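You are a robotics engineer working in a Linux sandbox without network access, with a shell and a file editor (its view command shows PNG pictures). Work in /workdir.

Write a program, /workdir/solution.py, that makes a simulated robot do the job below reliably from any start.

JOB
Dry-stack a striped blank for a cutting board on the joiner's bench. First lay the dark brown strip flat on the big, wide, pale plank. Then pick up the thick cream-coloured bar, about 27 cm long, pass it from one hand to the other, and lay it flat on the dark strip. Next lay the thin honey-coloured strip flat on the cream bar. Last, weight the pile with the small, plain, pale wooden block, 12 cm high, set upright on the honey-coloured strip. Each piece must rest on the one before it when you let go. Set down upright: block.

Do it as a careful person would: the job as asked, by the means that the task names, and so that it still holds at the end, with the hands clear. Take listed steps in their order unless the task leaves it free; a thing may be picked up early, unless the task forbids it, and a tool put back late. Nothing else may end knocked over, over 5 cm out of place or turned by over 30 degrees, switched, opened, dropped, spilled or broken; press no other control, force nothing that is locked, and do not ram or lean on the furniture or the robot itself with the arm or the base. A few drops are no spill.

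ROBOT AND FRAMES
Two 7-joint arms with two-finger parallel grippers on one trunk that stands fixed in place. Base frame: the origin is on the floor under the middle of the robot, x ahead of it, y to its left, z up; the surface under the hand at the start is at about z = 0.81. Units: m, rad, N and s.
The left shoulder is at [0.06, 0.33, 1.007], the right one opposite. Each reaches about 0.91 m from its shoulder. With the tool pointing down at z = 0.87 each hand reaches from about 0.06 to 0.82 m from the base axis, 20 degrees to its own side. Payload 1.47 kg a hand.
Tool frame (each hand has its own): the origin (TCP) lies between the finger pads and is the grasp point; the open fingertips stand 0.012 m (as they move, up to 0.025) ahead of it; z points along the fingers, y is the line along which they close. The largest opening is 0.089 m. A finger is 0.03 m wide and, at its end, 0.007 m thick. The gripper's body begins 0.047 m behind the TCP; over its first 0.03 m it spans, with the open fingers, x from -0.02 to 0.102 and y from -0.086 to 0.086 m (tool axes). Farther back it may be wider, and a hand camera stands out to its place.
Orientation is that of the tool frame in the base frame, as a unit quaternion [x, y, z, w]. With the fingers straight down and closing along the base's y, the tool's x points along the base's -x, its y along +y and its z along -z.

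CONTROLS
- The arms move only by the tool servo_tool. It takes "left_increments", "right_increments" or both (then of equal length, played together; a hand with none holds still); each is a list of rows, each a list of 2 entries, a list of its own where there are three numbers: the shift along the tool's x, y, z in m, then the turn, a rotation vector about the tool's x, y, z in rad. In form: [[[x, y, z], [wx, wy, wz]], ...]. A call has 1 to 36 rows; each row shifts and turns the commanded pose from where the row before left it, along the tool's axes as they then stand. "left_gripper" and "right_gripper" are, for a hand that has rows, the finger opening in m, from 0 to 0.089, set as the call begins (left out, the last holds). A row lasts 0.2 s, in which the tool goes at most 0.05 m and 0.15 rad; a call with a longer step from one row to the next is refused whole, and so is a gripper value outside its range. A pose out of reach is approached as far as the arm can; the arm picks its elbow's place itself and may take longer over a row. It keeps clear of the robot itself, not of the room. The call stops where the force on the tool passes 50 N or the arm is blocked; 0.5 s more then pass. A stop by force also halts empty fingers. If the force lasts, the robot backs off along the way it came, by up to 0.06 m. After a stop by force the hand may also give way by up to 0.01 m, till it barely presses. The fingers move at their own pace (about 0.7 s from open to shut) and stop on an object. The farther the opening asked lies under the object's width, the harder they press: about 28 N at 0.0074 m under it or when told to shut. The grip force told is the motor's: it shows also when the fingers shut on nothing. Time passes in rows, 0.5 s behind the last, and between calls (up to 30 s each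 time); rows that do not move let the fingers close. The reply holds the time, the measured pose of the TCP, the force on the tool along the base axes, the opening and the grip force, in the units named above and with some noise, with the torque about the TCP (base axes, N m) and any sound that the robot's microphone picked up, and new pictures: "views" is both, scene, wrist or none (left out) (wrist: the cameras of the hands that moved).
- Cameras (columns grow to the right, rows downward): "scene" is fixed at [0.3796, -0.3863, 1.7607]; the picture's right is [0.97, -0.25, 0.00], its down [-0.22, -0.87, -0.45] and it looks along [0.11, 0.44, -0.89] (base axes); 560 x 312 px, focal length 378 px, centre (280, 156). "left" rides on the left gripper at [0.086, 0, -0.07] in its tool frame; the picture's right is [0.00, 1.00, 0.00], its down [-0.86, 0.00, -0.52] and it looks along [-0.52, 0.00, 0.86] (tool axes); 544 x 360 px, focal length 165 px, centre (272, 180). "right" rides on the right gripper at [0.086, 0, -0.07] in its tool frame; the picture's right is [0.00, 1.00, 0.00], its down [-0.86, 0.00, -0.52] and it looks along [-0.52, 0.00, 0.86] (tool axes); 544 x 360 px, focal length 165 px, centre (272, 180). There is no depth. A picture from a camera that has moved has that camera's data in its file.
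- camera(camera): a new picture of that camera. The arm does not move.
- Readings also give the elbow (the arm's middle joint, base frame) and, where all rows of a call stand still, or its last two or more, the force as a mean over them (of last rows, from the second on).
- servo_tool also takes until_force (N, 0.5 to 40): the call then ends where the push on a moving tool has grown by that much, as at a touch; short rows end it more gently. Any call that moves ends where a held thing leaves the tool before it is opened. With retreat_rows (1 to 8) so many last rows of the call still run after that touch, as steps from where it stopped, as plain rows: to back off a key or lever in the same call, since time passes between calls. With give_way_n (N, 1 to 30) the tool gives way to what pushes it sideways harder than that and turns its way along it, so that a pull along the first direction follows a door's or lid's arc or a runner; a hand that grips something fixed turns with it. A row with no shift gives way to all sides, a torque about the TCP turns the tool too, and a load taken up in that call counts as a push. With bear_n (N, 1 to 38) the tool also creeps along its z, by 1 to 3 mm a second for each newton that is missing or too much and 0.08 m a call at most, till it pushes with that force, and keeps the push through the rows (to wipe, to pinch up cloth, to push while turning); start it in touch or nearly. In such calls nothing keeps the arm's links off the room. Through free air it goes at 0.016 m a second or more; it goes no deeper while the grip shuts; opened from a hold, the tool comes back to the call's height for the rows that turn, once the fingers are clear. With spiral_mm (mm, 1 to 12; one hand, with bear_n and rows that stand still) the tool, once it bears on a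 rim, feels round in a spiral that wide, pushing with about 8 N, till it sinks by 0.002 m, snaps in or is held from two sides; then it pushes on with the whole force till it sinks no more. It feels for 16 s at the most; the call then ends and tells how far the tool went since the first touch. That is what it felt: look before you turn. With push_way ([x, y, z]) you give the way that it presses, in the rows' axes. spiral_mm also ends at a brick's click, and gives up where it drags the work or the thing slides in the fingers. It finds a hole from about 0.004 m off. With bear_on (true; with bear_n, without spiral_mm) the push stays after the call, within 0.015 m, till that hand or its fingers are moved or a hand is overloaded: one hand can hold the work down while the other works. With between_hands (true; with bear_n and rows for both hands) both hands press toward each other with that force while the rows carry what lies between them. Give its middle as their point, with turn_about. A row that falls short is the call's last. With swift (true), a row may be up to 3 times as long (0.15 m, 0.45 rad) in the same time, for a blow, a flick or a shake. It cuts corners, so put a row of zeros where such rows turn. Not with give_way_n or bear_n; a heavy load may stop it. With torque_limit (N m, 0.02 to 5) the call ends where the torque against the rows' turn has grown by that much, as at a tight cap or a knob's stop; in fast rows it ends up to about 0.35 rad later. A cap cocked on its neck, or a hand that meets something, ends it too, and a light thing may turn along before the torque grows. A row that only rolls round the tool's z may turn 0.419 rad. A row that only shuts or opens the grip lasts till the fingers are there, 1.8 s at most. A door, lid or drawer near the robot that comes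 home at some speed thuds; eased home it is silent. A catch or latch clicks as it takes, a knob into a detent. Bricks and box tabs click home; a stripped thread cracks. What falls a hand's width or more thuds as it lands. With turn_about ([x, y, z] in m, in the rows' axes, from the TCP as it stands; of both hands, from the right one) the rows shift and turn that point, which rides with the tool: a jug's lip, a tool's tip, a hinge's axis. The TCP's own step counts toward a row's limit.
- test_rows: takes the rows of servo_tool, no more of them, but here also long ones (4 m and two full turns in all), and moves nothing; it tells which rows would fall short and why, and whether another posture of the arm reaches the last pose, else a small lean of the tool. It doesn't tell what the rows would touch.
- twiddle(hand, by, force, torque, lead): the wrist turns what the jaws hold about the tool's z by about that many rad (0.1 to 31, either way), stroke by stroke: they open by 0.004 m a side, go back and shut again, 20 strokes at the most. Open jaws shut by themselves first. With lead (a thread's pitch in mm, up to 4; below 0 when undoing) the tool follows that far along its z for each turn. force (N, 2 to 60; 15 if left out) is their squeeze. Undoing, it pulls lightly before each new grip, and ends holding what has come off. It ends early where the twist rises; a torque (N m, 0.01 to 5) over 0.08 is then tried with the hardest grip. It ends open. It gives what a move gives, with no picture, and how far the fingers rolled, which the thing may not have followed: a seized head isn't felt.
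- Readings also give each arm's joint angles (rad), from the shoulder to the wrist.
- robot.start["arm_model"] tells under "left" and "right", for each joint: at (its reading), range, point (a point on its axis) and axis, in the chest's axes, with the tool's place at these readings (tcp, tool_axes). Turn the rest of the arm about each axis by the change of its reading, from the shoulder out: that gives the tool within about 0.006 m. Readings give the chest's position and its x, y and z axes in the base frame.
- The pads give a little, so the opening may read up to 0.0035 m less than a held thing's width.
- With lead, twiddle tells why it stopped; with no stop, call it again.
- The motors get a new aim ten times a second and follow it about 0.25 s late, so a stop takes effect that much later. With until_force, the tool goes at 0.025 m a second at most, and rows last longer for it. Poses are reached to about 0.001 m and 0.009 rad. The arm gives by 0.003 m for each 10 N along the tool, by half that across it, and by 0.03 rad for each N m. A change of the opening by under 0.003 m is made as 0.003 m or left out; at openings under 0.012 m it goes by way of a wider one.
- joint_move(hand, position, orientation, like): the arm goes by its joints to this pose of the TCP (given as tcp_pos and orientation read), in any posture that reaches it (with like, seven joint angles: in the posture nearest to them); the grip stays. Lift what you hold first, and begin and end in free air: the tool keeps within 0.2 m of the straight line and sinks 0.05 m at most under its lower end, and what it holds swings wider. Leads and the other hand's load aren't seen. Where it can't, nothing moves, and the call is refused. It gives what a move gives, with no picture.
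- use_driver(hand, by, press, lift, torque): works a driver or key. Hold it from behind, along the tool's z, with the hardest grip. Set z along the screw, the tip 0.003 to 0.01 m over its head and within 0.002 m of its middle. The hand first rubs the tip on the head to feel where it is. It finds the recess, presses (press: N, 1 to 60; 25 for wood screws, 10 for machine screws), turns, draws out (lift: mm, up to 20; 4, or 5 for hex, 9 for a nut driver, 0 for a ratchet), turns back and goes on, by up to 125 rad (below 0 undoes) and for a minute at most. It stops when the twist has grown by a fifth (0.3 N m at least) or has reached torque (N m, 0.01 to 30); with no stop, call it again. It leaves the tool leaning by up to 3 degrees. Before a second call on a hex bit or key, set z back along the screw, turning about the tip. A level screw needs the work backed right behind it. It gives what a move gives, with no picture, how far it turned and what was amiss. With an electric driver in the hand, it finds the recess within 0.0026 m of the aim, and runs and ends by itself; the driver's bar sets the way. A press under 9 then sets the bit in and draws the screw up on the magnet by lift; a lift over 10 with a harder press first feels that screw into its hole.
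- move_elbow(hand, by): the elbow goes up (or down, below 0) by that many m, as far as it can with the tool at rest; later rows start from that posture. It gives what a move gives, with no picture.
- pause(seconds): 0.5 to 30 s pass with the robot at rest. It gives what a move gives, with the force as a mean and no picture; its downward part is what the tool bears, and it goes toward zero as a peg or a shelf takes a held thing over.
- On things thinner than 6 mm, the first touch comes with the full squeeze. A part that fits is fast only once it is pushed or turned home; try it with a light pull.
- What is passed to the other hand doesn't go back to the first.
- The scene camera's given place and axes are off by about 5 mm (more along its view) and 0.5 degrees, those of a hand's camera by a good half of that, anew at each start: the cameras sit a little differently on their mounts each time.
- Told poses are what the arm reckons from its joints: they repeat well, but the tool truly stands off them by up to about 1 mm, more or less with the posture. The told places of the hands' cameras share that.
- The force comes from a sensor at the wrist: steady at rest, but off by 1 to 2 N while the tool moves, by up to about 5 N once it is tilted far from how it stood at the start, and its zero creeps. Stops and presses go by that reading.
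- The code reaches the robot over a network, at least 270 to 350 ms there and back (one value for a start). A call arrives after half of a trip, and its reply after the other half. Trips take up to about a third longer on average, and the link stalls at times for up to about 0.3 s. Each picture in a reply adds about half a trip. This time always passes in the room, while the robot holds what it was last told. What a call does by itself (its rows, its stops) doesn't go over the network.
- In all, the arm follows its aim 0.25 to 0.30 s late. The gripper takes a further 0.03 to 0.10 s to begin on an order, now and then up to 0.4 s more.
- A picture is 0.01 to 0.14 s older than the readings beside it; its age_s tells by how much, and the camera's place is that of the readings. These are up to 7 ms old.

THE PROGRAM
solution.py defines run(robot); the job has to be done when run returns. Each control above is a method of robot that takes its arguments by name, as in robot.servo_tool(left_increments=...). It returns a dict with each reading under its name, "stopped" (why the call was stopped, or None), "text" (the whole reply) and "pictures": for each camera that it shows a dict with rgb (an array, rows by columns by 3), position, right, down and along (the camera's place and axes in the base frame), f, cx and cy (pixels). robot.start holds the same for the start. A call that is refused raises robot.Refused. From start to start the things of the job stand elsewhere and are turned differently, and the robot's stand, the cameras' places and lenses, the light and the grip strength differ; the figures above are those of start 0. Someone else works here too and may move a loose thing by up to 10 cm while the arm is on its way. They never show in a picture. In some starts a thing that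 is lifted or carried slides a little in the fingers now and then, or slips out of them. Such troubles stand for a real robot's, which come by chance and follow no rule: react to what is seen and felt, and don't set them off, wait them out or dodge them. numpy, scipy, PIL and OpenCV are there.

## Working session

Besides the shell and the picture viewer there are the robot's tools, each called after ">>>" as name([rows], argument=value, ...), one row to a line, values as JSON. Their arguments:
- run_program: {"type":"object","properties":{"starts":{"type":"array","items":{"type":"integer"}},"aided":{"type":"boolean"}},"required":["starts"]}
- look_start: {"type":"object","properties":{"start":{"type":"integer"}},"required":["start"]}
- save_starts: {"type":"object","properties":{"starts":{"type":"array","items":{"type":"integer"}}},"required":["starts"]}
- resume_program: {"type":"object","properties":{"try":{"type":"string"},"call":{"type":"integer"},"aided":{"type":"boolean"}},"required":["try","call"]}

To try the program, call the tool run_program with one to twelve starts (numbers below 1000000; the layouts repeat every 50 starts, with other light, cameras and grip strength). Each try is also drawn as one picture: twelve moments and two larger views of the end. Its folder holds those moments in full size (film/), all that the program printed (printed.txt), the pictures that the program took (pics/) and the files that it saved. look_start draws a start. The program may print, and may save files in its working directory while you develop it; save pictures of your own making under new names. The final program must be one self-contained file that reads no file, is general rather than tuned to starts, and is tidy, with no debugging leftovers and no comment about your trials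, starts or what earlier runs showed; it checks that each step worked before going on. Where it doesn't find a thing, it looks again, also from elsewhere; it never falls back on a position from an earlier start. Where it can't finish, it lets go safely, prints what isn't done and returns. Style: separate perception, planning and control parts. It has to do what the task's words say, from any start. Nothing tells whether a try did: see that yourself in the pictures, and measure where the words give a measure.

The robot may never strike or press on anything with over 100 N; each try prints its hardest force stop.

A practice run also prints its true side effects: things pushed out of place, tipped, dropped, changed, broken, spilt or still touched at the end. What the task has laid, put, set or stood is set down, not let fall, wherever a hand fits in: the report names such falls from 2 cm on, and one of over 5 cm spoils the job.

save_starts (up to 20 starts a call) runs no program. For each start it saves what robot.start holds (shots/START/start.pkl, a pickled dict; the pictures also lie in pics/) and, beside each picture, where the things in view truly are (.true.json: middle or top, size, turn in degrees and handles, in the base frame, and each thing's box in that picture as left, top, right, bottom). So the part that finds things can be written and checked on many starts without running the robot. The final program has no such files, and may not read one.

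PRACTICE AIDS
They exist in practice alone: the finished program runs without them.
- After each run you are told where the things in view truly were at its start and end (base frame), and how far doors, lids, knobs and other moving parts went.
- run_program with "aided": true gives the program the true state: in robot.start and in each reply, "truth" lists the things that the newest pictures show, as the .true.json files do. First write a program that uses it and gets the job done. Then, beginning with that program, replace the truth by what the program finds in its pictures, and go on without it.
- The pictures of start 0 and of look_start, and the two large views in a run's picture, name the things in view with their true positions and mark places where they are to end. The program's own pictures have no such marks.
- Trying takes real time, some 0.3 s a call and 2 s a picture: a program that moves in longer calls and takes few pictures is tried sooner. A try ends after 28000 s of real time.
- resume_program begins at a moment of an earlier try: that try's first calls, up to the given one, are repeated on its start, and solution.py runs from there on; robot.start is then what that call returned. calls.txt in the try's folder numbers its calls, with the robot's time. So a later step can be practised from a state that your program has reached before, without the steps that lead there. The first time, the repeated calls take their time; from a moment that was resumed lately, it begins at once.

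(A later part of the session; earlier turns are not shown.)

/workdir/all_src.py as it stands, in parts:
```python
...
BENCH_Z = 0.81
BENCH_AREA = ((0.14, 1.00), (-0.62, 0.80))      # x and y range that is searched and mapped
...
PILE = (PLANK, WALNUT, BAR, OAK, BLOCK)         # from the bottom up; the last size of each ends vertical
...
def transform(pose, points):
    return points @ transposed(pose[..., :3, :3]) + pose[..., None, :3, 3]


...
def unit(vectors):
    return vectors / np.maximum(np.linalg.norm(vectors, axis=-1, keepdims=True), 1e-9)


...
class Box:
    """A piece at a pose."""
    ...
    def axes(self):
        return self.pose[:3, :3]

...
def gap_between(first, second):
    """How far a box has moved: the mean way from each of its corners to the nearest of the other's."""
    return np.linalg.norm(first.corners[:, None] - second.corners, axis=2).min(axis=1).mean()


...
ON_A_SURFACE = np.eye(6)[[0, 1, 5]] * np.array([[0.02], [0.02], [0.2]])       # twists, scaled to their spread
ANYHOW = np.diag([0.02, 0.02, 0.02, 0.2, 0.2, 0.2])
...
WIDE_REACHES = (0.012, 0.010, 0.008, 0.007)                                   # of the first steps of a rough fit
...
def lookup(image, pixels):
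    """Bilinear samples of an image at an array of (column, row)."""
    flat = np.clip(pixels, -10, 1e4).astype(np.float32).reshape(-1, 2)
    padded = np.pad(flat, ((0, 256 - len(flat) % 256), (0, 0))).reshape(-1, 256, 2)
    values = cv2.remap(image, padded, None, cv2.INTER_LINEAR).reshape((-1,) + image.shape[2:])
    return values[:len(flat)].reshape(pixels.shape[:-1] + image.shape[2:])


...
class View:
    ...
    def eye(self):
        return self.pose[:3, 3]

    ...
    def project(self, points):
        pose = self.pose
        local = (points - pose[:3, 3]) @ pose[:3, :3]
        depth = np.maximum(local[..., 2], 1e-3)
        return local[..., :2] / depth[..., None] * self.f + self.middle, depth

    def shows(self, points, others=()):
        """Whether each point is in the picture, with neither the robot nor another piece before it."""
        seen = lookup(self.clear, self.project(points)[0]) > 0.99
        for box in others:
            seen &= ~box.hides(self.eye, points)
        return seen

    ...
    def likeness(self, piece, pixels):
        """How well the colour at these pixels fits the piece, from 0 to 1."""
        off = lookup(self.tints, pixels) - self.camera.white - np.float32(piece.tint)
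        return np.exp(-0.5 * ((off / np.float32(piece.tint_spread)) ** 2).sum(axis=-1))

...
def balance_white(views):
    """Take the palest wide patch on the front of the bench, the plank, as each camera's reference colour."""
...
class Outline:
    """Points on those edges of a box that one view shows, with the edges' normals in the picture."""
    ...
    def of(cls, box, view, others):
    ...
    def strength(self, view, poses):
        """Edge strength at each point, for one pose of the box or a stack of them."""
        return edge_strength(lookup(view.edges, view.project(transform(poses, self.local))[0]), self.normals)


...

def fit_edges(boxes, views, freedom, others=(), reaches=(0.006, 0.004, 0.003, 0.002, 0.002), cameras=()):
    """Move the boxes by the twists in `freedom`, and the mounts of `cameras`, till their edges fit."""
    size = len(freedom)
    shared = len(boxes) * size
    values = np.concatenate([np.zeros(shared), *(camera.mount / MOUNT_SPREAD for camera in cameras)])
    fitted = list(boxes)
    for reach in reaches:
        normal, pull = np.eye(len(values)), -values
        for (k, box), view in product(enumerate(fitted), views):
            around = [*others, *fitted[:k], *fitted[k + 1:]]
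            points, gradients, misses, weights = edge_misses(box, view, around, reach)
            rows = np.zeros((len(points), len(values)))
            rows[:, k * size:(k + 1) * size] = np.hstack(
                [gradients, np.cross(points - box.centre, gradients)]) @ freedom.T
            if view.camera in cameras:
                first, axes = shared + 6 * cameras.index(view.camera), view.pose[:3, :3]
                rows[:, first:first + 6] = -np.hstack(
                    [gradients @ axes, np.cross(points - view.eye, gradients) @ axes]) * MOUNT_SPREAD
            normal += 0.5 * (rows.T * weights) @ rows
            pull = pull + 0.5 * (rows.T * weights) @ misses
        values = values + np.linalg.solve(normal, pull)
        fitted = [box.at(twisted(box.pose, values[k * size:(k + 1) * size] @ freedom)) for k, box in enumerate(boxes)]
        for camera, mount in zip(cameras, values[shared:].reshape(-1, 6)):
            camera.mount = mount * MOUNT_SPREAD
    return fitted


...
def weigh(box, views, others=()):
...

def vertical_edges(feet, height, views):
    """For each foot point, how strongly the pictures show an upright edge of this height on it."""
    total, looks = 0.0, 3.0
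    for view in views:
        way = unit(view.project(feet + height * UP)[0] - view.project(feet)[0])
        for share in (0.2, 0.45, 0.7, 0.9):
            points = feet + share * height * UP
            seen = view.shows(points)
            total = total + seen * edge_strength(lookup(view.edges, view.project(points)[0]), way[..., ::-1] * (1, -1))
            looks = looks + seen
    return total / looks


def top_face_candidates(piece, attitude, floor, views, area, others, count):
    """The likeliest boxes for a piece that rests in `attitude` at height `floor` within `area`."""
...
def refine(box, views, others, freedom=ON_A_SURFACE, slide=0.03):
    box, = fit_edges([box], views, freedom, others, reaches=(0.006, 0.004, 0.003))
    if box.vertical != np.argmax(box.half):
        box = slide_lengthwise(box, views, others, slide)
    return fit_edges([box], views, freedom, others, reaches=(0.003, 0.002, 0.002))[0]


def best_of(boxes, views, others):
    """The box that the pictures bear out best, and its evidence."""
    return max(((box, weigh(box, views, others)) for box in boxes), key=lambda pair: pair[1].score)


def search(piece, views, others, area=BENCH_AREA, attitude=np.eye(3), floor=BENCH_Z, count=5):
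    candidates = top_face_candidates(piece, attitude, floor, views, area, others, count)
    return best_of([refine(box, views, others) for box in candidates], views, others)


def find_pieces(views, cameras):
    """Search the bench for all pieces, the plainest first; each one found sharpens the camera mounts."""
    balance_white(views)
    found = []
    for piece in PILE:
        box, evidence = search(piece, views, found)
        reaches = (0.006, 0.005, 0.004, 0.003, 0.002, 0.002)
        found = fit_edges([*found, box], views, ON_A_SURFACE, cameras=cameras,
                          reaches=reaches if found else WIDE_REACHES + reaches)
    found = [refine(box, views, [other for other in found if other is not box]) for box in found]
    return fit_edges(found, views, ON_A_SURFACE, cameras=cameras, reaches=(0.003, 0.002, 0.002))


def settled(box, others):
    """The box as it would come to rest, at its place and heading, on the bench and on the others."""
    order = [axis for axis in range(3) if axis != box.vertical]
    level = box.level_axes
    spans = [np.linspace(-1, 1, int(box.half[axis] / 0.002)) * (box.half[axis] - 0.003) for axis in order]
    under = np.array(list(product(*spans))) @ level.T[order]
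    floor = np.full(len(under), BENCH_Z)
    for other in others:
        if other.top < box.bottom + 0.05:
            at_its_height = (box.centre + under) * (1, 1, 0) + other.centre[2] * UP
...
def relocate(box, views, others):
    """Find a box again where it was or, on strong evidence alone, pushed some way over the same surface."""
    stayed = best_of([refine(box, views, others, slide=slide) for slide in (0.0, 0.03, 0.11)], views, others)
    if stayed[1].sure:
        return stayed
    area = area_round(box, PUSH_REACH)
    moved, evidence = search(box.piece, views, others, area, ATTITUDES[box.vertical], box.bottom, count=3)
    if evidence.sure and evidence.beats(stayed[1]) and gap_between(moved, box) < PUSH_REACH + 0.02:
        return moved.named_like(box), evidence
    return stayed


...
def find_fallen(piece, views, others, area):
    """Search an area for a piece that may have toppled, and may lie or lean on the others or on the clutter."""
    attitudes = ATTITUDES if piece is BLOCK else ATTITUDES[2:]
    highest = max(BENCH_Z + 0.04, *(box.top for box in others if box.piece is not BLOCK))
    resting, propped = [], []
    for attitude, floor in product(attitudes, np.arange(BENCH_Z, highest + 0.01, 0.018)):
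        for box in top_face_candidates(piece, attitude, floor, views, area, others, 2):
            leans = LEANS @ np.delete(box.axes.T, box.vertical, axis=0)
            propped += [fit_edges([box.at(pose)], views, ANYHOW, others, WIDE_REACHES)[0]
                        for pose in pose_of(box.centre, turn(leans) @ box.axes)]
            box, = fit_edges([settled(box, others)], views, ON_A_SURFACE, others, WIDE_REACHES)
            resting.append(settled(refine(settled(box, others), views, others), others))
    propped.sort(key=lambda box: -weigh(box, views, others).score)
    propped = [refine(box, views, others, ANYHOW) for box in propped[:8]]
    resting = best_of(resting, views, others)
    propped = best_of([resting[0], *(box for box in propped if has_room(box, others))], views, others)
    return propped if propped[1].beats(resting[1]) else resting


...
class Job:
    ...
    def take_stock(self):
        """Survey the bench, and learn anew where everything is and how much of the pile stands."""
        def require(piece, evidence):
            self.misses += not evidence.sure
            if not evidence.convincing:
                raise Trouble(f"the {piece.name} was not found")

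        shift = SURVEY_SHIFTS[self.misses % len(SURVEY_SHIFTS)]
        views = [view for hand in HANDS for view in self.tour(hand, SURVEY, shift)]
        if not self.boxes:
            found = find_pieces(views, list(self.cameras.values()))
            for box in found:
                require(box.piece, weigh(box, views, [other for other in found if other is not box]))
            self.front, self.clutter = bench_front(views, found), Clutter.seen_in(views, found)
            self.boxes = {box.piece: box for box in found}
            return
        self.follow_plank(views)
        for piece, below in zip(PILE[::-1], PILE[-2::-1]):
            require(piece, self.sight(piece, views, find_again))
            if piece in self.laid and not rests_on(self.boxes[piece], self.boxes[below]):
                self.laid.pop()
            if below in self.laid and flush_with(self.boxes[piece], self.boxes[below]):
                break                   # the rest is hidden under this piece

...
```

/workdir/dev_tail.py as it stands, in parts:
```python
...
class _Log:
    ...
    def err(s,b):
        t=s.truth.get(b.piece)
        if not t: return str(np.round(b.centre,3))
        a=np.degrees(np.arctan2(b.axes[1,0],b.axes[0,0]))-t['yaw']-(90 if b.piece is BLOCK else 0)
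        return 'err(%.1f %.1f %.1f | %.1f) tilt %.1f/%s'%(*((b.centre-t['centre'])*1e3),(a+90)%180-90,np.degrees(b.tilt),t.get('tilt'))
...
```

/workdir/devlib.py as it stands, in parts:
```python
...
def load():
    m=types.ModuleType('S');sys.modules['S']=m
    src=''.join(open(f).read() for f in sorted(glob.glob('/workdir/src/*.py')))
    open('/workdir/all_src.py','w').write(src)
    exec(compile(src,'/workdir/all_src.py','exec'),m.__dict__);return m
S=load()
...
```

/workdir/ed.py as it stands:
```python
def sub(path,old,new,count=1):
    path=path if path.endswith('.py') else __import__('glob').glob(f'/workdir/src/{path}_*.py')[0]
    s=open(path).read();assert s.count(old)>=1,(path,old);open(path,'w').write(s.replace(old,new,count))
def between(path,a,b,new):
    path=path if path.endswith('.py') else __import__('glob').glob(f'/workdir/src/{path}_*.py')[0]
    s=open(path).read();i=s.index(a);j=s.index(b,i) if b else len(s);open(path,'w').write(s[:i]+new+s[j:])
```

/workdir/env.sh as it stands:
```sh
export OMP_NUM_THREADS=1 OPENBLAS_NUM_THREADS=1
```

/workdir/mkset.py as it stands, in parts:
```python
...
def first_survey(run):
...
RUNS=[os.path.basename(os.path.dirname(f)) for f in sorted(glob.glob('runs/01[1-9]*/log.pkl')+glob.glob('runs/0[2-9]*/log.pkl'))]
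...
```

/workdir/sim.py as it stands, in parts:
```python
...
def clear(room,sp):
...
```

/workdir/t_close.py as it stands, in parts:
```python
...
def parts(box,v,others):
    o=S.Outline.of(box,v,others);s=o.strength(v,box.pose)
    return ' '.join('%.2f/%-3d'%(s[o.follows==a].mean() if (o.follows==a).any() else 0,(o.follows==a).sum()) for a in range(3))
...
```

```bash
cd /workdir && . ./env.sh && cat > x_feat.py <<'E'
from mkset import *
from itertools import product
def faces(box,vs,others):
    lik=[];inner=[];per=[]
    g=np.linspace(-.7,.7,6)
    for axis,sign in product(range(3),(-1,1)):
        loc=np.array([np.insert([a,b],axis,sign) for a in g for b in g])*box.half
        pts=S.transform(box.pose,loc);n=box.axes[:,axis]*sign;T=[]
        for v in vs:
            cos=S.unit(v.eye-pts)@n;ok=v.shows(pts,others)&(cos>.25)
            if not ok.any(): continue
            px,d=v.project(pts[ok]);area=np.prod(np.delete(box.half,axis))*cos[ok]/d**2
            e=S.lookup(v.edges,px)
            lik.append(np.c_[v.likeness(box.piece,px),area]);inner.append(np.c_[np.sqrt(e[:,0]+e[:,2]),area])
            T.append(np.c_[S.lookup(v.tints,px)-v.camera.white,area])
        if T:
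            T=np.concatenate(T);w=T[:,3];m=np.average(T[:,:3],0,w);per.append([*np.average(np.abs(T[:,:3]-m),0,w),w.sum()])
    if not lik: return [0]*5
    lik,inner,per=np.concatenate(lik),np.concatenate(inner),np.array(per)
    return [np.average(lik[:,0],weights=lik[:,1]),np.average(inner[:,0],weights=inner[:,1]),*np.average(per[:,:3],0,per[:,3])]
if __name__=='__main__':
  out=[];P={p.name:p for p in S.PILE}
  for run in RUNS[int(sys.argv[1])::2]:
    vs,cams,tb=first_survey(run);D=pickle.load(open(f'runs/{run}/set.pkl','rb'))
    for c,m in zip(cams.values(),D['mounts']): c.mount=m
    T=[S.Box(P[n],p) for n,p,t in D['boxes'] if t]
    for n,p,t in D['boxes']:
        b=S.Box(P[n],p);oth=[o for o in T if o.piece is not b.piece];e=S.weigh(b,vs,oth)
        out.append((run,n,t,b.vertical,b.centre,[e.score,e.edges,e.tint,e.seen,*faces(b,vs,oth)]))
  pickle.dump(out,open(f'v/feat{sys.argv[1]}.pkl','wb'))
E
(python3 x_feat.py 0 & python3 x_feat.py 1; wait); cat > x_feat2.py <<'E'
import pickle,numpy as np
np.set_printoptions(precision=3,suppress=True,linewidth=200)
O=pickle.load(open('v/feat0.pkl','rb'))+pickle.load(open('v/feat1.pkl','rb'))
print('score edges tint seen | alltint inner dB dR dS')
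for n in ('block','dark strip','cream bar','honey strip'):
    T=np.array([o[5] for o in O if o[1]==n and o[2]]);print(n,'true');print(np.percentile(T,[0,10,50,90,100],axis=0))
    F=sorted([o for o in O if o[1]==n and not o[2]],key=lambda o:-o[5][0])
    for o in F[:16 if n=='block' else 6]: print('   ',o[0],o[3],o[4],np.array(o[5]))
E
python3 x_feat2.py
```

```text
score edges tint seen | alltint inner dB dR dS
block true
[[0.402 0.402 0.652 1.    0.489 0.264 0.049 0.004 0.006]
 [0.431 0.431 0.9   1.    0.542 0.283 0.058 0.005 0.006]
 [0.474 0.478 0.948 1.    0.707 0.321 0.079 0.006 0.007]
 [0.531 0.531 0.962 1.    0.795 0.351 0.141 0.009 0.009]
 [0.542 0.542 0.967 1.    0.848 0.386 0.172 0.011 0.009]]
    011_start25 1 [0.329 0.697 0.85 ] [0.374 0.374 0.723 0.935 0.834 0.386 0.176 0.009 0.021]
    011_start30 0 [0.3   0.003 0.845] [0.372 0.372 0.915 0.575 0.912 0.373 0.074 0.007 0.006]
    014_start12 1 [0.332 0.72  0.85 ] [0.368 0.368 0.89  0.848 0.883 0.31  0.121 0.006 0.008]
    011_start30 2 [ 0.299 -0.036  0.87 ] [0.364 0.377 0.921 0.467 0.907 0.346 0.063 0.005 0.004]
    011_start30 2 [0.3   0.022 0.87 ] [0.364 0.376 0.853 0.467 0.938 0.341 0.056 0.005 0.005]
    012_start2 0 [0.299 0.007 0.845] [0.364 0.364 0.929 0.65  0.926 0.333 0.092 0.005 0.006]
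    014_start12 1 [0.33  0.748 0.83 ] [0.364 0.364 0.887 0.87  0.897 0.342 0.114 0.004 0.008]
    016_start36 1 [0.328 0.682 0.85 ] [0.363 0.363 0.824 1.    0.834 0.369 0.134 0.009 0.011]
    012_start2 1 [0.259 0.039 0.83 ] [0.359 0.384 0.95  0.435 0.959 0.297 0.035 0.004 0.005]
    016_start34 1 [0.33  0.677 0.85 ] [0.355 0.355 0.835 1.    0.837 0.34  0.142 0.01  0.012]
    013_start5 1 [0.378 0.752 0.83 ] [0.346 0.346 0.891 1.    0.857 0.342 0.137 0.009 0.012]
    016_start35 1 [0.375 0.651 0.83 ] [0.34  0.34  0.846 1.    0.859 0.39  0.135 0.006 0.009]
    014_start12 2 [0.603 0.625 0.87 ] [0.339 0.354 0.659 0.667 0.12  0.455 0.124 0.02  0.024]
    016_start39 2 [0.303 0.064 0.87 ] [0.339 0.339 0.719 0.533 0.593 0.408 0.452 0.038 0.038]
    013_start4 0 [0.287 0.029 0.845] [0.338 0.338 0.907 0.525 0.924 0.319 0.06  0.004 0.006]
    012_start38 1 [0.378 0.702 0.83 ] [0.336 0.336 0.86  1.    0.848 0.389 0.12  0.008 0.009]
dark strip true
[[0.369 0.369 0.718 0.797 0.701 0.366 0.068 0.007 0.018]
 [0.479 0.479 0.821 1.    0.738 0.377 0.079 0.009 0.021]
 [0.531 0.531 0.848 1.    0.764 0.403 0.093 0.01  0.024]
 [0.561 0.561 0.867 1.    0.778 0.434 0.104 0.013 0.027]
 [0.593 0.593 0.878 1.    0.787 0.45  0.125 0.018 0.028]]
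    016_start32 2 [ 0.424 -0.11   0.817] [0.531 0.531 0.867 1.    0.795 0.371 0.094 0.007 0.023]
    016_start32 2 [ 0.424 -0.11   0.817] [0.531 0.531 0.867 1.    0.795 0.371 0.094 0.007 0.023]
    015_start19 2 [ 0.475 -0.116  0.817] [0.446 0.446 0.874 1.    0.692 0.386 0.153 0.018 0.022]
    011_start25 2 [ 0.407 -0.113  0.817] [0.441 0.441 0.827 1.    0.739 0.371 0.089 0.009 0.03 ]
    016_start34 2 [ 0.474 -0.094  0.817] [0.439 0.439 0.867 1.    0.696 0.425 0.138 0.019 0.021]
    015_start21 2 [ 0.481 -0.16   0.817] [0.436 0.436 0.822 1.    0.671 0.343 0.169 0.022 0.022]
cream bar true
[[0.394 0.394 0.802 0.919 0.692 0.278 0.039 0.004 0.004]
 [0.532 0.532 0.893 1.    0.795 0.29  0.05  0.004 0.005]
 [0.571 0.571 0.939 1.    0.85  0.311 0.067 0.005 0.006]
 [0.605 0.605 0.96  1.    0.876 0.336 0.105 0.007 0.007]
 [0.622 0.622 0.965 1.    0.902 0.362 0.13  0.018 0.013]]
    012_start38 2 [ 0.477 -0.26   0.821] [0.417 0.417 0.941 1.    0.844 0.325 0.064 0.006 0.005]
    015_start21 2 [ 0.477 -0.26   0.821] [0.407 0.407 0.927 1.    0.738 0.298 0.127 0.017 0.01 ]
    016_start36 2 [ 0.431 -0.262  0.821] [0.402 0.402 0.942 1.    0.85  0.284 0.062 0.005 0.006]
    014_start15 2 [ 0.43  -0.211  0.821] [0.401 0.401 0.945 1.    0.789 0.34  0.101 0.014 0.008]
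    015_start6 2 [ 0.425 -0.233  0.821] [0.401 0.401 0.952 1.    0.834 0.3   0.055 0.006 0.006]
    015_start6 2 [ 0.425 -0.233  0.821] [0.4   0.4   0.952 1.    0.834 0.301 0.055 0.006 0.006]
honey strip true
[[0.36  0.36  0.822 1.    0.745 0.384 0.038 0.008 0.007]
 [0.441 0.441 0.873 1.    0.812 0.395 0.053 0.009 0.007]
 [0.485 0.485 0.928 1.    0.871 0.418 0.068 0.01  0.008]
 [0.526 0.526 0.946 1.    0.897 0.437 0.131 0.012 0.01 ]
 [0.548 0.548 0.952 1.    0.916 0.449 0.253 0.014 0.013]]
    015_start23 2 [ 0.624 -0.019  0.817] [0.404 0.404 0.863 0.909 0.7   0.392 0.079 0.037 0.027]
    015_start29 2 [ 0.624 -0.073  0.817] [0.396 0.396 0.785 0.924 0.683 0.386 0.069 0.039 0.029]
    015_start21 2 [ 0.718 -0.05   0.817] [0.386 0.386 0.775 0.879 0.678 0.354 0.086 0.045 0.032]
    015_start19 2 [ 0.64  -0.     0.817] [0.366 0.366 0.802 0.955 0.843 0.326 0.144 0.014 0.011]
    016_start103 2 [ 0.626 -0.03   0.817] [0.365 0.365 0.723 1.    0.655 0.429 0.068 0.04  0.03 ]
    015_start21 2 [ 0.821 -0.078  0.817] [0.355 0.355 0.857 1.    0.794 0.382 0.058 0.025 0.02 ]
```

```bash
cd /workdir && . ./env.sh && cat > x_feat.py <<'E'
from mkset import *
from itertools import product
def peredge(box,vs,others):
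    sums=np.zeros(12);cnt=np.zeros(12);pk=np.zeros(12)
    for v in vs:
        o=S.Outline.of(box,v,others)
        if not len(o.local): continue
        sg=(o.local>0).astype(int);k=o.follows*4+sg[np.arange(len(sg)),(o.follows+1)%3]*2+sg[np.arange(len(sg)),(o.follows+2)%3]
        sums+=np.bincount(k,o.strength(v,box.pose),12);cnt+=np.bincount(k,minlength=12)
    return sums,cnt
if __name__=='__main__':
  out=[];P={p.name:p for p in S.PILE}
  for run in RUNS[int(sys.argv[1])::2]:
    vs,cams,tb=first_survey(run);D=pickle.load(open(f'runs/{run}/set.pkl','rb'))
    for c,m in zip(cams.values(),D['mounts']): c.mount=m
    T=[S.Box(P[n],p) for n,p,t in D['boxes'] if t]
    for n,p,t in D['boxes']:
        b=S.Box(P[n],p);oth=[o for o in T if o.piece is not b.piece];e=S.weigh(b,vs,oth)
        out.append((run,n,t,b.vertical,b.centre,[e.score,e.edges,e.tint,e.seen],peredge(b,vs,oth)))
  pickle.dump(out,open(f'v/feat{sys.argv[1]}.pkl','wb'))
E
(python3 x_feat.py 0 & python3 x_feat.py 1; wait); cat > x_feat2.py <<'E'
import pickle,numpy as np
np.set_printoptions(precision=2,suppress=True,linewidth=200)
O=pickle.load(open('v/feat0.pkl','rb'))+pickle.load(open('v/feat1.pkl','rb'))
def per(o):
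    s,c=o[6];return np.sort((s/np.maximum(c,1))[c>=6])
for o in sorted([o for o in O if o[1]=='block' and o[2]],key=lambda o:o[5][0])[:12]: print('T',o[0],np.array(o[5]),per(o))
for o in sorted([o for o in O if o[1]=='block' and not o[2]],key=lambda o:-o[5][0])[:25]: print('F',o[0],o[3],o[4],np.array(o[5]),per(o))
E
python3 x_feat2.py
```

```text
T 014_start15 [0.4  0.4  0.91 1.  ] [0.19 0.21 0.25 0.25 0.28 0.36 0.45 0.45 0.58 0.61 0.62]
T 011_start14 [0.41 0.41 0.95 1.  ] [0.13 0.24 0.25 0.33 0.38 0.38 0.4  0.48 0.58 0.66 0.66]
T 011_start10 [0.42 0.42 0.96 1.  ] [0.27 0.29 0.31 0.38 0.4  0.41 0.45 0.49 0.53 0.54 0.58]
T 015_start31 [0.43 0.43 0.88 1.  ] [0.11 0.24 0.28 0.46 0.48 0.5  0.53 0.55 0.62]
T 016_start103 [0.43 0.43 0.95 1.  ] [0.17 0.28 0.28 0.42 0.43 0.43 0.47 0.51 0.53 0.57 0.66]
T 014_start1 [0.43 0.43 0.95 1.  ] [0.1  0.18 0.24 0.3  0.32 0.36 0.37 0.55 0.58 0.67 0.77]
T 016_start33 [0.43 0.43 0.96 1.  ] [0.23 0.31 0.33 0.35 0.38 0.43 0.46 0.54 0.54 0.6  0.66]
T 015_start6 [0.44 0.44 0.95 1.  ] [0.18 0.21 0.24 0.25 0.4  0.47 0.48 0.55 0.56 0.61 0.65]
T 013_start4 [0.44 0.44 0.94 1.  ] [0.23 0.24 0.29 0.35 0.39 0.4  0.42 0.51 0.59 0.6  0.68]
T 016_start39 [0.44 0.44 0.95 1.  ] [0.14 0.15 0.16 0.3  0.42 0.49 0.5  0.51 0.55 0.63 0.72]
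T 015_start20 [0.44 0.44 0.95 1.  ] [0.19 0.21 0.27 0.32 0.35 0.42 0.5  0.57 0.61 0.62 0.64]
T 016_start17 [0.44 0.44 0.9  1.  ] [0.15 0.23 0.31 0.4  0.4  0.42 0.47 0.47 0.5  0.52 0.61 0.64]
F 011_start25 1 [0.33 0.7  0.85] [0.37 0.37 0.72 0.93] [0.08 0.18 0.28 0.28 0.42 0.44 0.45 0.7 ]
F 011_start30 0 [0.3  0.   0.85] [0.37 0.37 0.92 0.57] [0.01 0.01 0.04 0.39 0.44 0.46 0.72]
F 014_start12 1 [0.33 0.72 0.85] [0.37 0.37 0.89 0.85] [0.13 0.3  0.33 0.36 0.36 0.41 0.51 0.71]
F 011_start30 2 [ 0.3  -0.04  0.87] [0.36 0.38 0.92 0.47] [0.01 0.02 0.46 0.66 0.7 ]
F 011_start30 2 [0.3  0.02 0.87] [0.36 0.38 0.85 0.47] [0.01 0.01 0.4  0.45 0.59 0.68]
F 012_start2 0 [0.3  0.01 0.85] [0.36 0.36 0.93 0.65] [0.   0.03 0.04 0.05 0.42 0.48 0.52 0.53 0.7 ]
F 014_start12 1 [0.33 0.75 0.83] [0.36 0.36 0.89 0.87] [0.1  0.27 0.31 0.39 0.4  0.45 0.46 0.74]
F 016_start36 1 [0.33 0.68 0.85] [0.36 0.36 0.82 1.  ] [0.15 0.24 0.28 0.31 0.35 0.37 0.47 0.59]
F 012_start2 1 [0.26 0.04 0.83] [0.36 0.38 0.95 0.43] [0.01 0.04 0.04 0.58 0.59 0.71]
F 016_start34 1 [0.33 0.68 0.85] [0.35 0.35 0.84 1.  ] [0.15 0.24 0.28 0.29 0.31 0.43 0.45 0.5 ]
F 013_start5 1 [0.38 0.75 0.83] [0.35 0.35 0.89 1.  ] [0.01 0.05 0.26 0.31 0.43 0.54 0.56 0.59]
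F 016_start35 1 [0.38 0.65 0.83] [0.34 0.34 0.85 1.  ] [0.06 0.12 0.34 0.35 0.42 0.44 0.52 0.58]
F 014_start12 2 [0.6  0.62 0.87] [0.34 0.35 0.66 0.67] [0.07 0.1  0.11 0.33 0.35 0.43 0.54 0.55]
F 016_start39 2 [0.3  0.06 0.87] [0.34 0.34 0.72 0.53] [0.03 0.07 0.33 0.63 0.67]
F 013_start4 0 [0.29 0.03 0.85] [0.34 0.34 0.91 0.53] [0.04 0.05 0.45 0.53 0.57]
F 012_start38 1 [0.38 0.7  0.83] [0.34 0.34 0.86 1.  ] [0.07 0.07 0.24 0.32 0.45 0.58 0.58 0.6 ]
F 012_start0 1 [0.38 0.7  0.83] [0.33 0.33 0.89 1.  ] [0.08 0.1  0.2  0.35 0.46 0.54 0.55 0.6 ]
F 016_start35 1 [0.37 0.77 0.85] [0.33 0.33 0.7  0.89] [0.2  0.31 0.31 0.36 0.41 0.41 0.77]
F 014_start12 2 [0.63 0.63 0.87] [0.33 0.34 0.86 0.47] [0.01 0.13 0.25 0.29 0.37 0.4  0.52 0.57 0.75]
F 015_start24 1 [0.33 0.71 0.83] [0.33 0.33 0.84 1.  ] [0.11 0.11 0.26 0.32 0.34 0.39 0.39 0.51]
F 016_start34 1 [0.33 0.7  0.83] [0.33 0.33 0.83 1.  ] [0.   0.13 0.18 0.28 0.32 0.41 0.52 0.58]
F 012_start0 0 [0.36 0.01 0.85] [0.33 0.33 0.69 1.  ] [0.01 0.04 0.04 0.07 0.25 0.37 0.46 0.47 0.48 0.54 0.71 0.76]
F 016_start103 1 [0.33 0.66 0.85] [0.33 0.33 0.79 1.  ] [0.1  0.13 0.19 0.29 0.38 0.41 0.45 0.48]
F 013_start11 1 [0.33 0.67 0.85] [0.33 0.33 0.83 1.  ] [0.09 0.12 0.24 0.26 0.4  0.45 0.51 0.54]
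F 015_start23 1 [0.33 0.71 0.83] [0.33 0.33 0.84 1.  ] [0.12 0.14 0.27 0.33 0.34 0.38 0.44 0.53]
```

```bash
cd /workdir && . ./env.sh && cp -r src v/src_ctx7 && python3 - <<'E'
from ed import *
between('20','def search(','def find_pieces','''def search(piece, views, others, area=BENCH_AREA, attitude=np.eye(3), floor=BENCH_Z, count=5):
    """The likeliest boxes for a resting piece, each with its evidence, the best first."""
    boxes = top_face_candidates(piece, attitude, floor, views, area, others, count)
    return ranked([refine(box, views, others) for box in boxes], views, others)


def calibrate(choices, views, cameras):
    """Fit each list of boxes together with the camera mounts, and keep the list and the mounts that fit best.

    Edges that run close together can mislead a fit, so each starts from the mounts learnt so far and from none.
    """
    def mount(mounts):
        for camera, value in zip(cameras, mounts):
            camera.mount = value

    def outcome(boxes, mounts):
        mount(mounts)
        boxes = fit_edges(boxes, views, ON_A_SURFACE, reaches=WIDE_REACHES + NARROW_REACHES, cameras=cameras)
        return sum(each.score for each in weigh_all(boxes, views)), boxes, [camera.mount for camera in cameras]

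    starts = [camera.mount for camera in cameras], np.zeros((len(cameras), 6))
    _, boxes, mounts = max((outcome(*pair) for pair in product(choices, starts)), key=lambda parts: parts[0])
    mount(mounts)
    return boxes


''')
between('20','def find_pieces',None,'''def find_pieces(views, cameras):
    """Search the bench for all pieces, the plainest first; each one found sharpens the camera mounts."""
    balance_white(views)
    found = []
    for piece in PILE:
        best, *rest = search(piece, views, found)
        rivals = [box for box, evidence in rest if evidence.score > 0.7 * best[1].score
                  and gap_between(box, best[0]) > 0.03]
        found = calibrate([[*found, box] for box in (best[0], *rivals)], views, cameras)
    found = [refine(box, views, [other for other in found if other is not box]) for box in found]
    return calibrate([found], views, cameras)


''')
between('20','def best_of(','def search(','''def ranked(boxes, views, others):
    """The boxes, each with its evidence, in the order in which the pictures bear them out."""
    return sorted(((box, weigh(box, views, others)) for box in boxes), key=lambda pair: -pair[1].score)


def best_of(boxes, views, others):
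    return ranked(boxes, views, others)[0]


''')
sub('20','def vertical_edges(','''def weigh_all(boxes, views):
    return [weigh(box, views, [other for other in boxes if other is not box]) for box in boxes]


def vertical_edges(''')
sub('20','LEANS = ','NARROW_REACHES = (0.006, 0.004, 0.003, 0.002, 0.002)\nLEANS = ')
sub('20','reaches=(0.006, 0.004, 0.003, 0.002, 0.002), cameras=()','reaches=NARROW_REACHES, cameras=()')
sub('25','ATTITUDES[box.vertical], box.bottom, count=3)','ATTITUDES[box.vertical], box.bottom, count=3)[0]')
sub('25','''    propped.sort(key=lambda box: -weigh(box, views, others).score)
    propped = [refine(box, views, others, ANYHOW) for box in propped[:8]]
''','''    propped = [refine(box, views, others, ANYHOW) for box, _ in ranked(propped, views, others)[:8]]
''')
sub('50','''            for box in found:
                require(box.piece, weigh(box, views, [other for other in found if other is not box]))
''','''            for piece, evidence in zip(PILE, weigh_all(found, views)):
                require(piece, evidence)
''')
E
cat > b_find.py <<'E'
"""find_pieces over the benchmark."""
from mkset import *
part=int(sys.argv[1]);runs=sys.argv[2:] or RUNS
old=S.search;riv=[]
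def search(p,*a,**k):
    r=old(p,*a,**k);riv.append(max([0]+[e.score for b,e in r if np.linalg.norm(b.centre-tb[p].centre)>.06]));return r
S.search=search
for run in (runs[part::2] if part<2 else runs):
    vs,cams,tb=first_survey(run);C=list(cams.values());t=time.time();riv.clear()
    F=S.find_pieces(vs,C);dt=time.time()-t
    sc=[e.score for e in S.weigh_all(F,vs)];pickle.dump([c.mount for c in C],open(f'runs/{run}/cal.pkl','wb'))
    print(run,' '.join('%s%.2f/%.2f'%(err(b,tb[b.piece]),s,r) for b,s,r in zip(F,sc,riv)),'%.0fs'%dt,flush=True)
E
(python3 b_find.py 0 > v/f0.txt & python3 b_find.py 1 > v/f1.txt; wait); sort v/f0.txt v/f1.txt | tee v/find_new.txt
```

```text
011_start10 (  0.7  -0.7  0.1)0.58/0.40 (  1.1  -0.6 -0.0)0.50/0.18 (  1.0  -1.2 -0.1)0.54/0.21 (  1.3  -0.4 -0.3)0.52/0.24 (  0.6   0.8  0.0)0.48/0.28 28s
011_start14 (  0.2  -1.4 -0.0)0.60/0.40 ( -0.1  -0.8 -0.1)0.48/0.27 ( -0.6  -0.9  0.1)0.52/0.34 ( -0.6  -0.8  0.3)0.41/0.16 (  0.1  -0.5  0.1)0.41/0.25 31s
011_start25 (  0.3  -0.4  0.3)0.66/0.34 (  0.1  -0.1  0.2)0.56/0.39 (  0.3  -0.3  0.1)0.58/0.39 ( -0.0  -0.2  0.3)0.47/0.18 (  0.8  -0.1  0.2)0.49/0.28 26s
011_start30 (  0.5   0.6  0.2)0.65/0.41 (  1.7   1.6  0.2)0.51/0.32 (  2.0   2.0  0.1)0.53/0.30 (  0.6   2.1  0.3)0.45/0.24 (  0.6   2.3  0.4)0.45/0.37 32s
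012_start0 ( -0.7  -0.7 -0.1)0.65/0.32 ( -0.8  -0.8 -0.1)0.53/0.29 ( -1.1  -0.8  0.3)0.57/0.38 ( -1.3  -0.3 -0.0)0.50/0.18 ( -0.8   0.1  1.5)0.49/0.30 24s
012_start2 (  0.9   0.8 -0.4)0.63/0.40 ( -0.5   0.5 -0.1)0.51/0.26 ( -0.5   0.3 -0.1)0.54/0.32 ( -0.3   0.3  0.0)0.47/0.20 (  1.3   0.4 -0.4)0.47/0.30 27s
012_start26 (  0.6  -1.0  0.1)0.65/0.33 (  0.6  -0.6 -0.1)0.56/0.31 (  0.7  -0.6 -0.3)0.60/0.21 (  0.6  -0.1  0.5)0.49/0.24 (  0.6  -0.0  0.9)0.51/0.27 24s
012_start38 (  1.2  -0.6 -0.0)0.61/0.37 (  0.6  -0.1 -0.3)0.53/0.33 (  0.1  -0.1 -0.2)0.55/0.31 (  0.1  -1.0 -0.1)0.47/0.17 (  0.5  -1.2 -1.0)0.51/0.25 27s
013_start11 (  0.7  -0.8  0.0)0.65/0.37 ( -0.2  -0.2 -0.2)0.53/0.28 (  0.6  -0.4 -0.2)0.61/0.24 ( -0.2  -0.3  0.0)0.48/0.19 (  0.7  -0.3  0.7)0.49/0.24 25s
013_start4 (  0.5   0.0 -0.0)0.63/0.39 ( -0.2   0.7  0.0)0.52/0.33 ( -0.2   0.5 -0.2)0.56/0.37 ( -0.6   0.2  0.1)0.48/0.23 ( -0.1   0.1  0.0)0.44/0.33 28s
013_start5 (  1.1  -0.2 -0.3)0.67/0.39 (  0.1  -0.4 -0.2)0.59/0.19 ( -0.1  -0.5 -0.2)0.60/0.39 ( -0.2  -0.6 -0.1)0.48/0.19 (  0.5  -0.7  0.6)0.49/0.23 26s
013_start7 ( -0.9  -1.2  0.2)0.61/0.31 ( -0.7  -0.5  0.2)0.53/0.17 (  0.0  -0.3  0.1)0.56/0.37 ( -1.4  -0.1  0.3)0.46/0.22 ( -1.0   0.0  0.6)0.54/0.28 27s
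014_start1 (  0.2  -0.4  0.1)0.65/0.31 (  0.3  -0.4 -0.1)0.52/0.25 (  0.4  -0.7 -0.1)0.58/0.22 (  0.2  -0.1  0.2)0.48/0.18 (  0.9   0.5  0.1)0.44/0.27 26s
014_start12 (  1.5  -1.3 -0.1)0.65/0.37 ( -0.1  -0.5 -0.2)0.55/0.37 (  0.8  -0.7 -0.1)0.59/0.25 ( -0.1  -1.0 -0.0)0.49/0.19 (  0.7  -1.1  0.5)0.50/0.33 26s
014_start13 (  2.4   0.5  0.1)0.57/0.36 (  2.0   0.8  0.0)0.52/0.22 (  1.5   0.4 -0.1)0.52/0.35 (  2.6   0.6  0.4)0.51/0.24 (  1.2   0.9  2.4)0.38/0.29 28s
014_start15 ( -0.7  -1.1  0.1)0.64/0.37 ( -0.8  -0.4 -0.1)0.49/0.26 ( -0.6  -0.6  0.1)0.58/0.24 ( -1.7  -0.1  0.3)0.44/0.16 ( -1.2  -0.4  0.6)0.40/0.19 26s
014_start8 ( -0.3  -1.8  0.6)0.62/0.35 ( -0.3   0.7 -0.2)0.48/0.29 (  1.2   0.5  0.0)0.55/0.31 ( -0.8   0.1  0.6)0.48/0.20 (  0.0   1.4  1.6)0.49/0.28 22s
015_start16 (  1.7  -0.7  0.2)0.63/0.40 ( -0.2   0.1  0.2)0.51/0.34 ( -0.4  -0.4 -0.2)0.57/0.36 ( -0.5  -1.1  0.3)0.52/0.19 ( -0.0  -1.1  0.8)0.45/0.29 27s
015_start18 (  0.2  -0.4 -0.1)0.65/0.41 ( -0.6   0.5 -0.2)0.54/0.37 ( -0.4   0.4 -0.3)0.61/0.32 ( -0.3  -0.6 -0.4)0.52/0.20 ( -0.8  -0.8  1.3)0.45/0.24 25s
015_start19 (  0.6   0.2 -0.0)0.66/0.35 ( -0.1   0.2 -0.1)0.59/0.24 (  0.1   0.0 -0.1)0.63/0.24 ( -0.1   0.3  0.0)0.51/0.18 (  0.6   0.5  0.1)0.54/0.30 26s
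015_start20 (  0.2  -0.7  0.3)0.65/0.43 (  0.2  -0.3 -0.2)0.53/0.31 (  0.3  -0.4  0.0)0.58/0.24 ( -0.2   0.2  0.4)0.44/0.18 ( -0.0   0.1  0.6)0.44/0.24 24s
015_start21 (  0.5  -0.4  0.1)0.62/0.40 (  1.0  -0.0  0.0)0.56/0.38 (  0.9   0.3  0.1)0.56/0.32 (  0.1   0.5  0.3)0.52/0.18 ( -0.2   0.6  1.7)0.47/0.32 29s
015_start23 ( -0.4  -0.8  0.1)0.66/0.33 ( -1.0  -0.3 -0.1)0.55/0.38 ( -0.3  -0.5 -0.0)0.60/0.23 ( -1.0  -0.5  0.1)0.53/0.28 ( -0.9  -0.4  0.4)0.53/0.27 28s
015_start24 (  0.8  -0.4  0.3)0.68/0.35 ( -0.4  -0.5 -0.2)0.54/0.22 (  0.3  -0.4  0.5)0.61/0.36 ( -0.2  -0.8  0.4)0.52/0.28 (  0.2  -0.7  1.0)0.45/0.27 24s
015_start27 (  0.5  -1.2  0.1)0.63/0.28 ( -0.0  -0.5  0.0)0.48/0.28 (  0.3  -0.8  0.1)0.53/0.37 (  0.3  -0.1 -0.3)0.51/0.23 (  0.1   0.2  0.0)0.53/0.16 24s
015_start28 (  0.3  -0.5  0.1)0.62/0.36 ( -0.0   0.0  0.0)0.54/0.27 (  0.4   0.1  0.0)0.59/0.31 (  0.1  -0.2  0.2)0.55/0.32 ( -0.7  -0.2  0.7)0.49/0.28 25s
015_start29 ( -0.5  -0.4  0.1)0.64/0.37 ( -0.8   0.0  0.0)0.54/0.18 ( -0.3  -0.0  0.0)0.58/0.34 ( -1.0   0.1  0.6)0.53/0.29 ( -1.2   0.1  0.4)0.47/0.32 27s
015_start31 (  1.2  -0.4  0.4)0.65/0.28 (  0.8  -0.4 -0.7)0.56/0.26 (  0.5  -0.3 -0.2)0.55/0.32 (  0.5  -0.6  0.2)0.47/0.18 (  1.2   0.1  1.5)0.49/0.20 26s
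015_start6 ( -1.1   0.3 -0.2)0.62/0.37 ( -1.1   0.4  0.1)0.55/0.30 ( -1.1   0.0  0.0)0.62/0.40 ( -0.9   0.3 -0.1)0.50/0.23 ( -0.5   0.5 -0.1)0.50/0.28 27s
016_start103 ( -0.2  -0.6  0.3)0.65/0.46 (  1.1  -0.2  0.1)0.53/0.32 (  1.9  -0.0 -0.2)0.62/0.26 (  1.0   0.7 -0.2)0.51/0.35 (  0.0   1.0  1.1)0.45/0.29 26s
016_start109 (  0.7  -1.1  0.3)0.62/0.37 ( -0.0  -0.9 -0.1)0.52/0.38 ( -0.3  -0.6 -0.3)0.57/0.37 (  0.1  -1.0 -0.3)0.51/0.34 (  0.3  -0.7  0.3)0.50/0.31 26s
016_start17 (  1.2   0.0  0.4)0.65/0.38 ( -0.9   0.6 -0.3)0.54/0.28 ( -0.9   1.1 -0.1)0.60/0.22 ( -1.3   0.1 -0.1)0.49/0.19 ( -0.6  -0.4  0.9)0.44/0.27 24s
016_start32 (  0.0  -0.1  0.1)0.65/0.46 ( 24.2   0.4 -0.2)0.53/0.29 (  0.0   0.2 -0.0)0.62/0.37 ( -0.5   0.1  0.0)0.53/0.19 ( -0.3  -0.6 -0.1)0.53/0.27 26s
016_start33 (  0.1   0.8 -0.0)0.66/0.42 ( -0.3   1.5 -0.0)0.49/0.25 ( -0.5   1.7  0.0)0.54/0.31 ( -1.5   1.8  0.4)0.44/0.21 ( -0.6   0.6  1.6)0.43/0.27 29s
016_start34 (  0.3  -1.2 -0.0)0.67/0.40 ( -0.5  -0.5 -0.1)0.58/0.32 ( -0.4  -1.0  0.4)0.56/0.33 ( -0.8  -0.9  0.1)0.51/0.19 ( -0.3  -1.0  0.8)0.51/0.24 27s
016_start35 ( -0.3  -0.9  0.2)0.63/0.35 (  0.2  -0.2 -0.2)0.52/0.26 (  0.3  -0.6 -0.1)0.58/0.23 ( -0.4   0.2  0.2)0.49/0.20 (  0.3   0.3  0.9)0.54/0.23 26s
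016_start36 ( -0.4  -1.1  0.4)0.65/0.33 (  0.3  -1.3  0.1)0.55/0.25 (  0.7  -1.5  0.1)0.57/0.28 (  0.6  -0.8  0.0)0.48/0.28 (  0.1  -0.1  1.2)0.45/0.26 29s
016_start37 ( -0.1  -0.6  0.3)0.66/0.40 (  0.5  -0.2 -0.0)0.54/0.27 (  0.8  -0.4  0.2)0.57/0.35 ( -0.1   0.2  0.3)0.46/0.16 (  0.2  -0.2  0.5)0.52/0.27 27s
016_start39 ( -0.2  -1.1  0.4)0.65/0.35 ( -1.0   0.1 -0.1)0.50/0.28 (  0.5  -0.2 -0.1)0.59/0.25 ( -1.2  -0.2  0.1)0.46/0.19 ( -0.4  -0.3  1.0)0.44/0.34 27s
```

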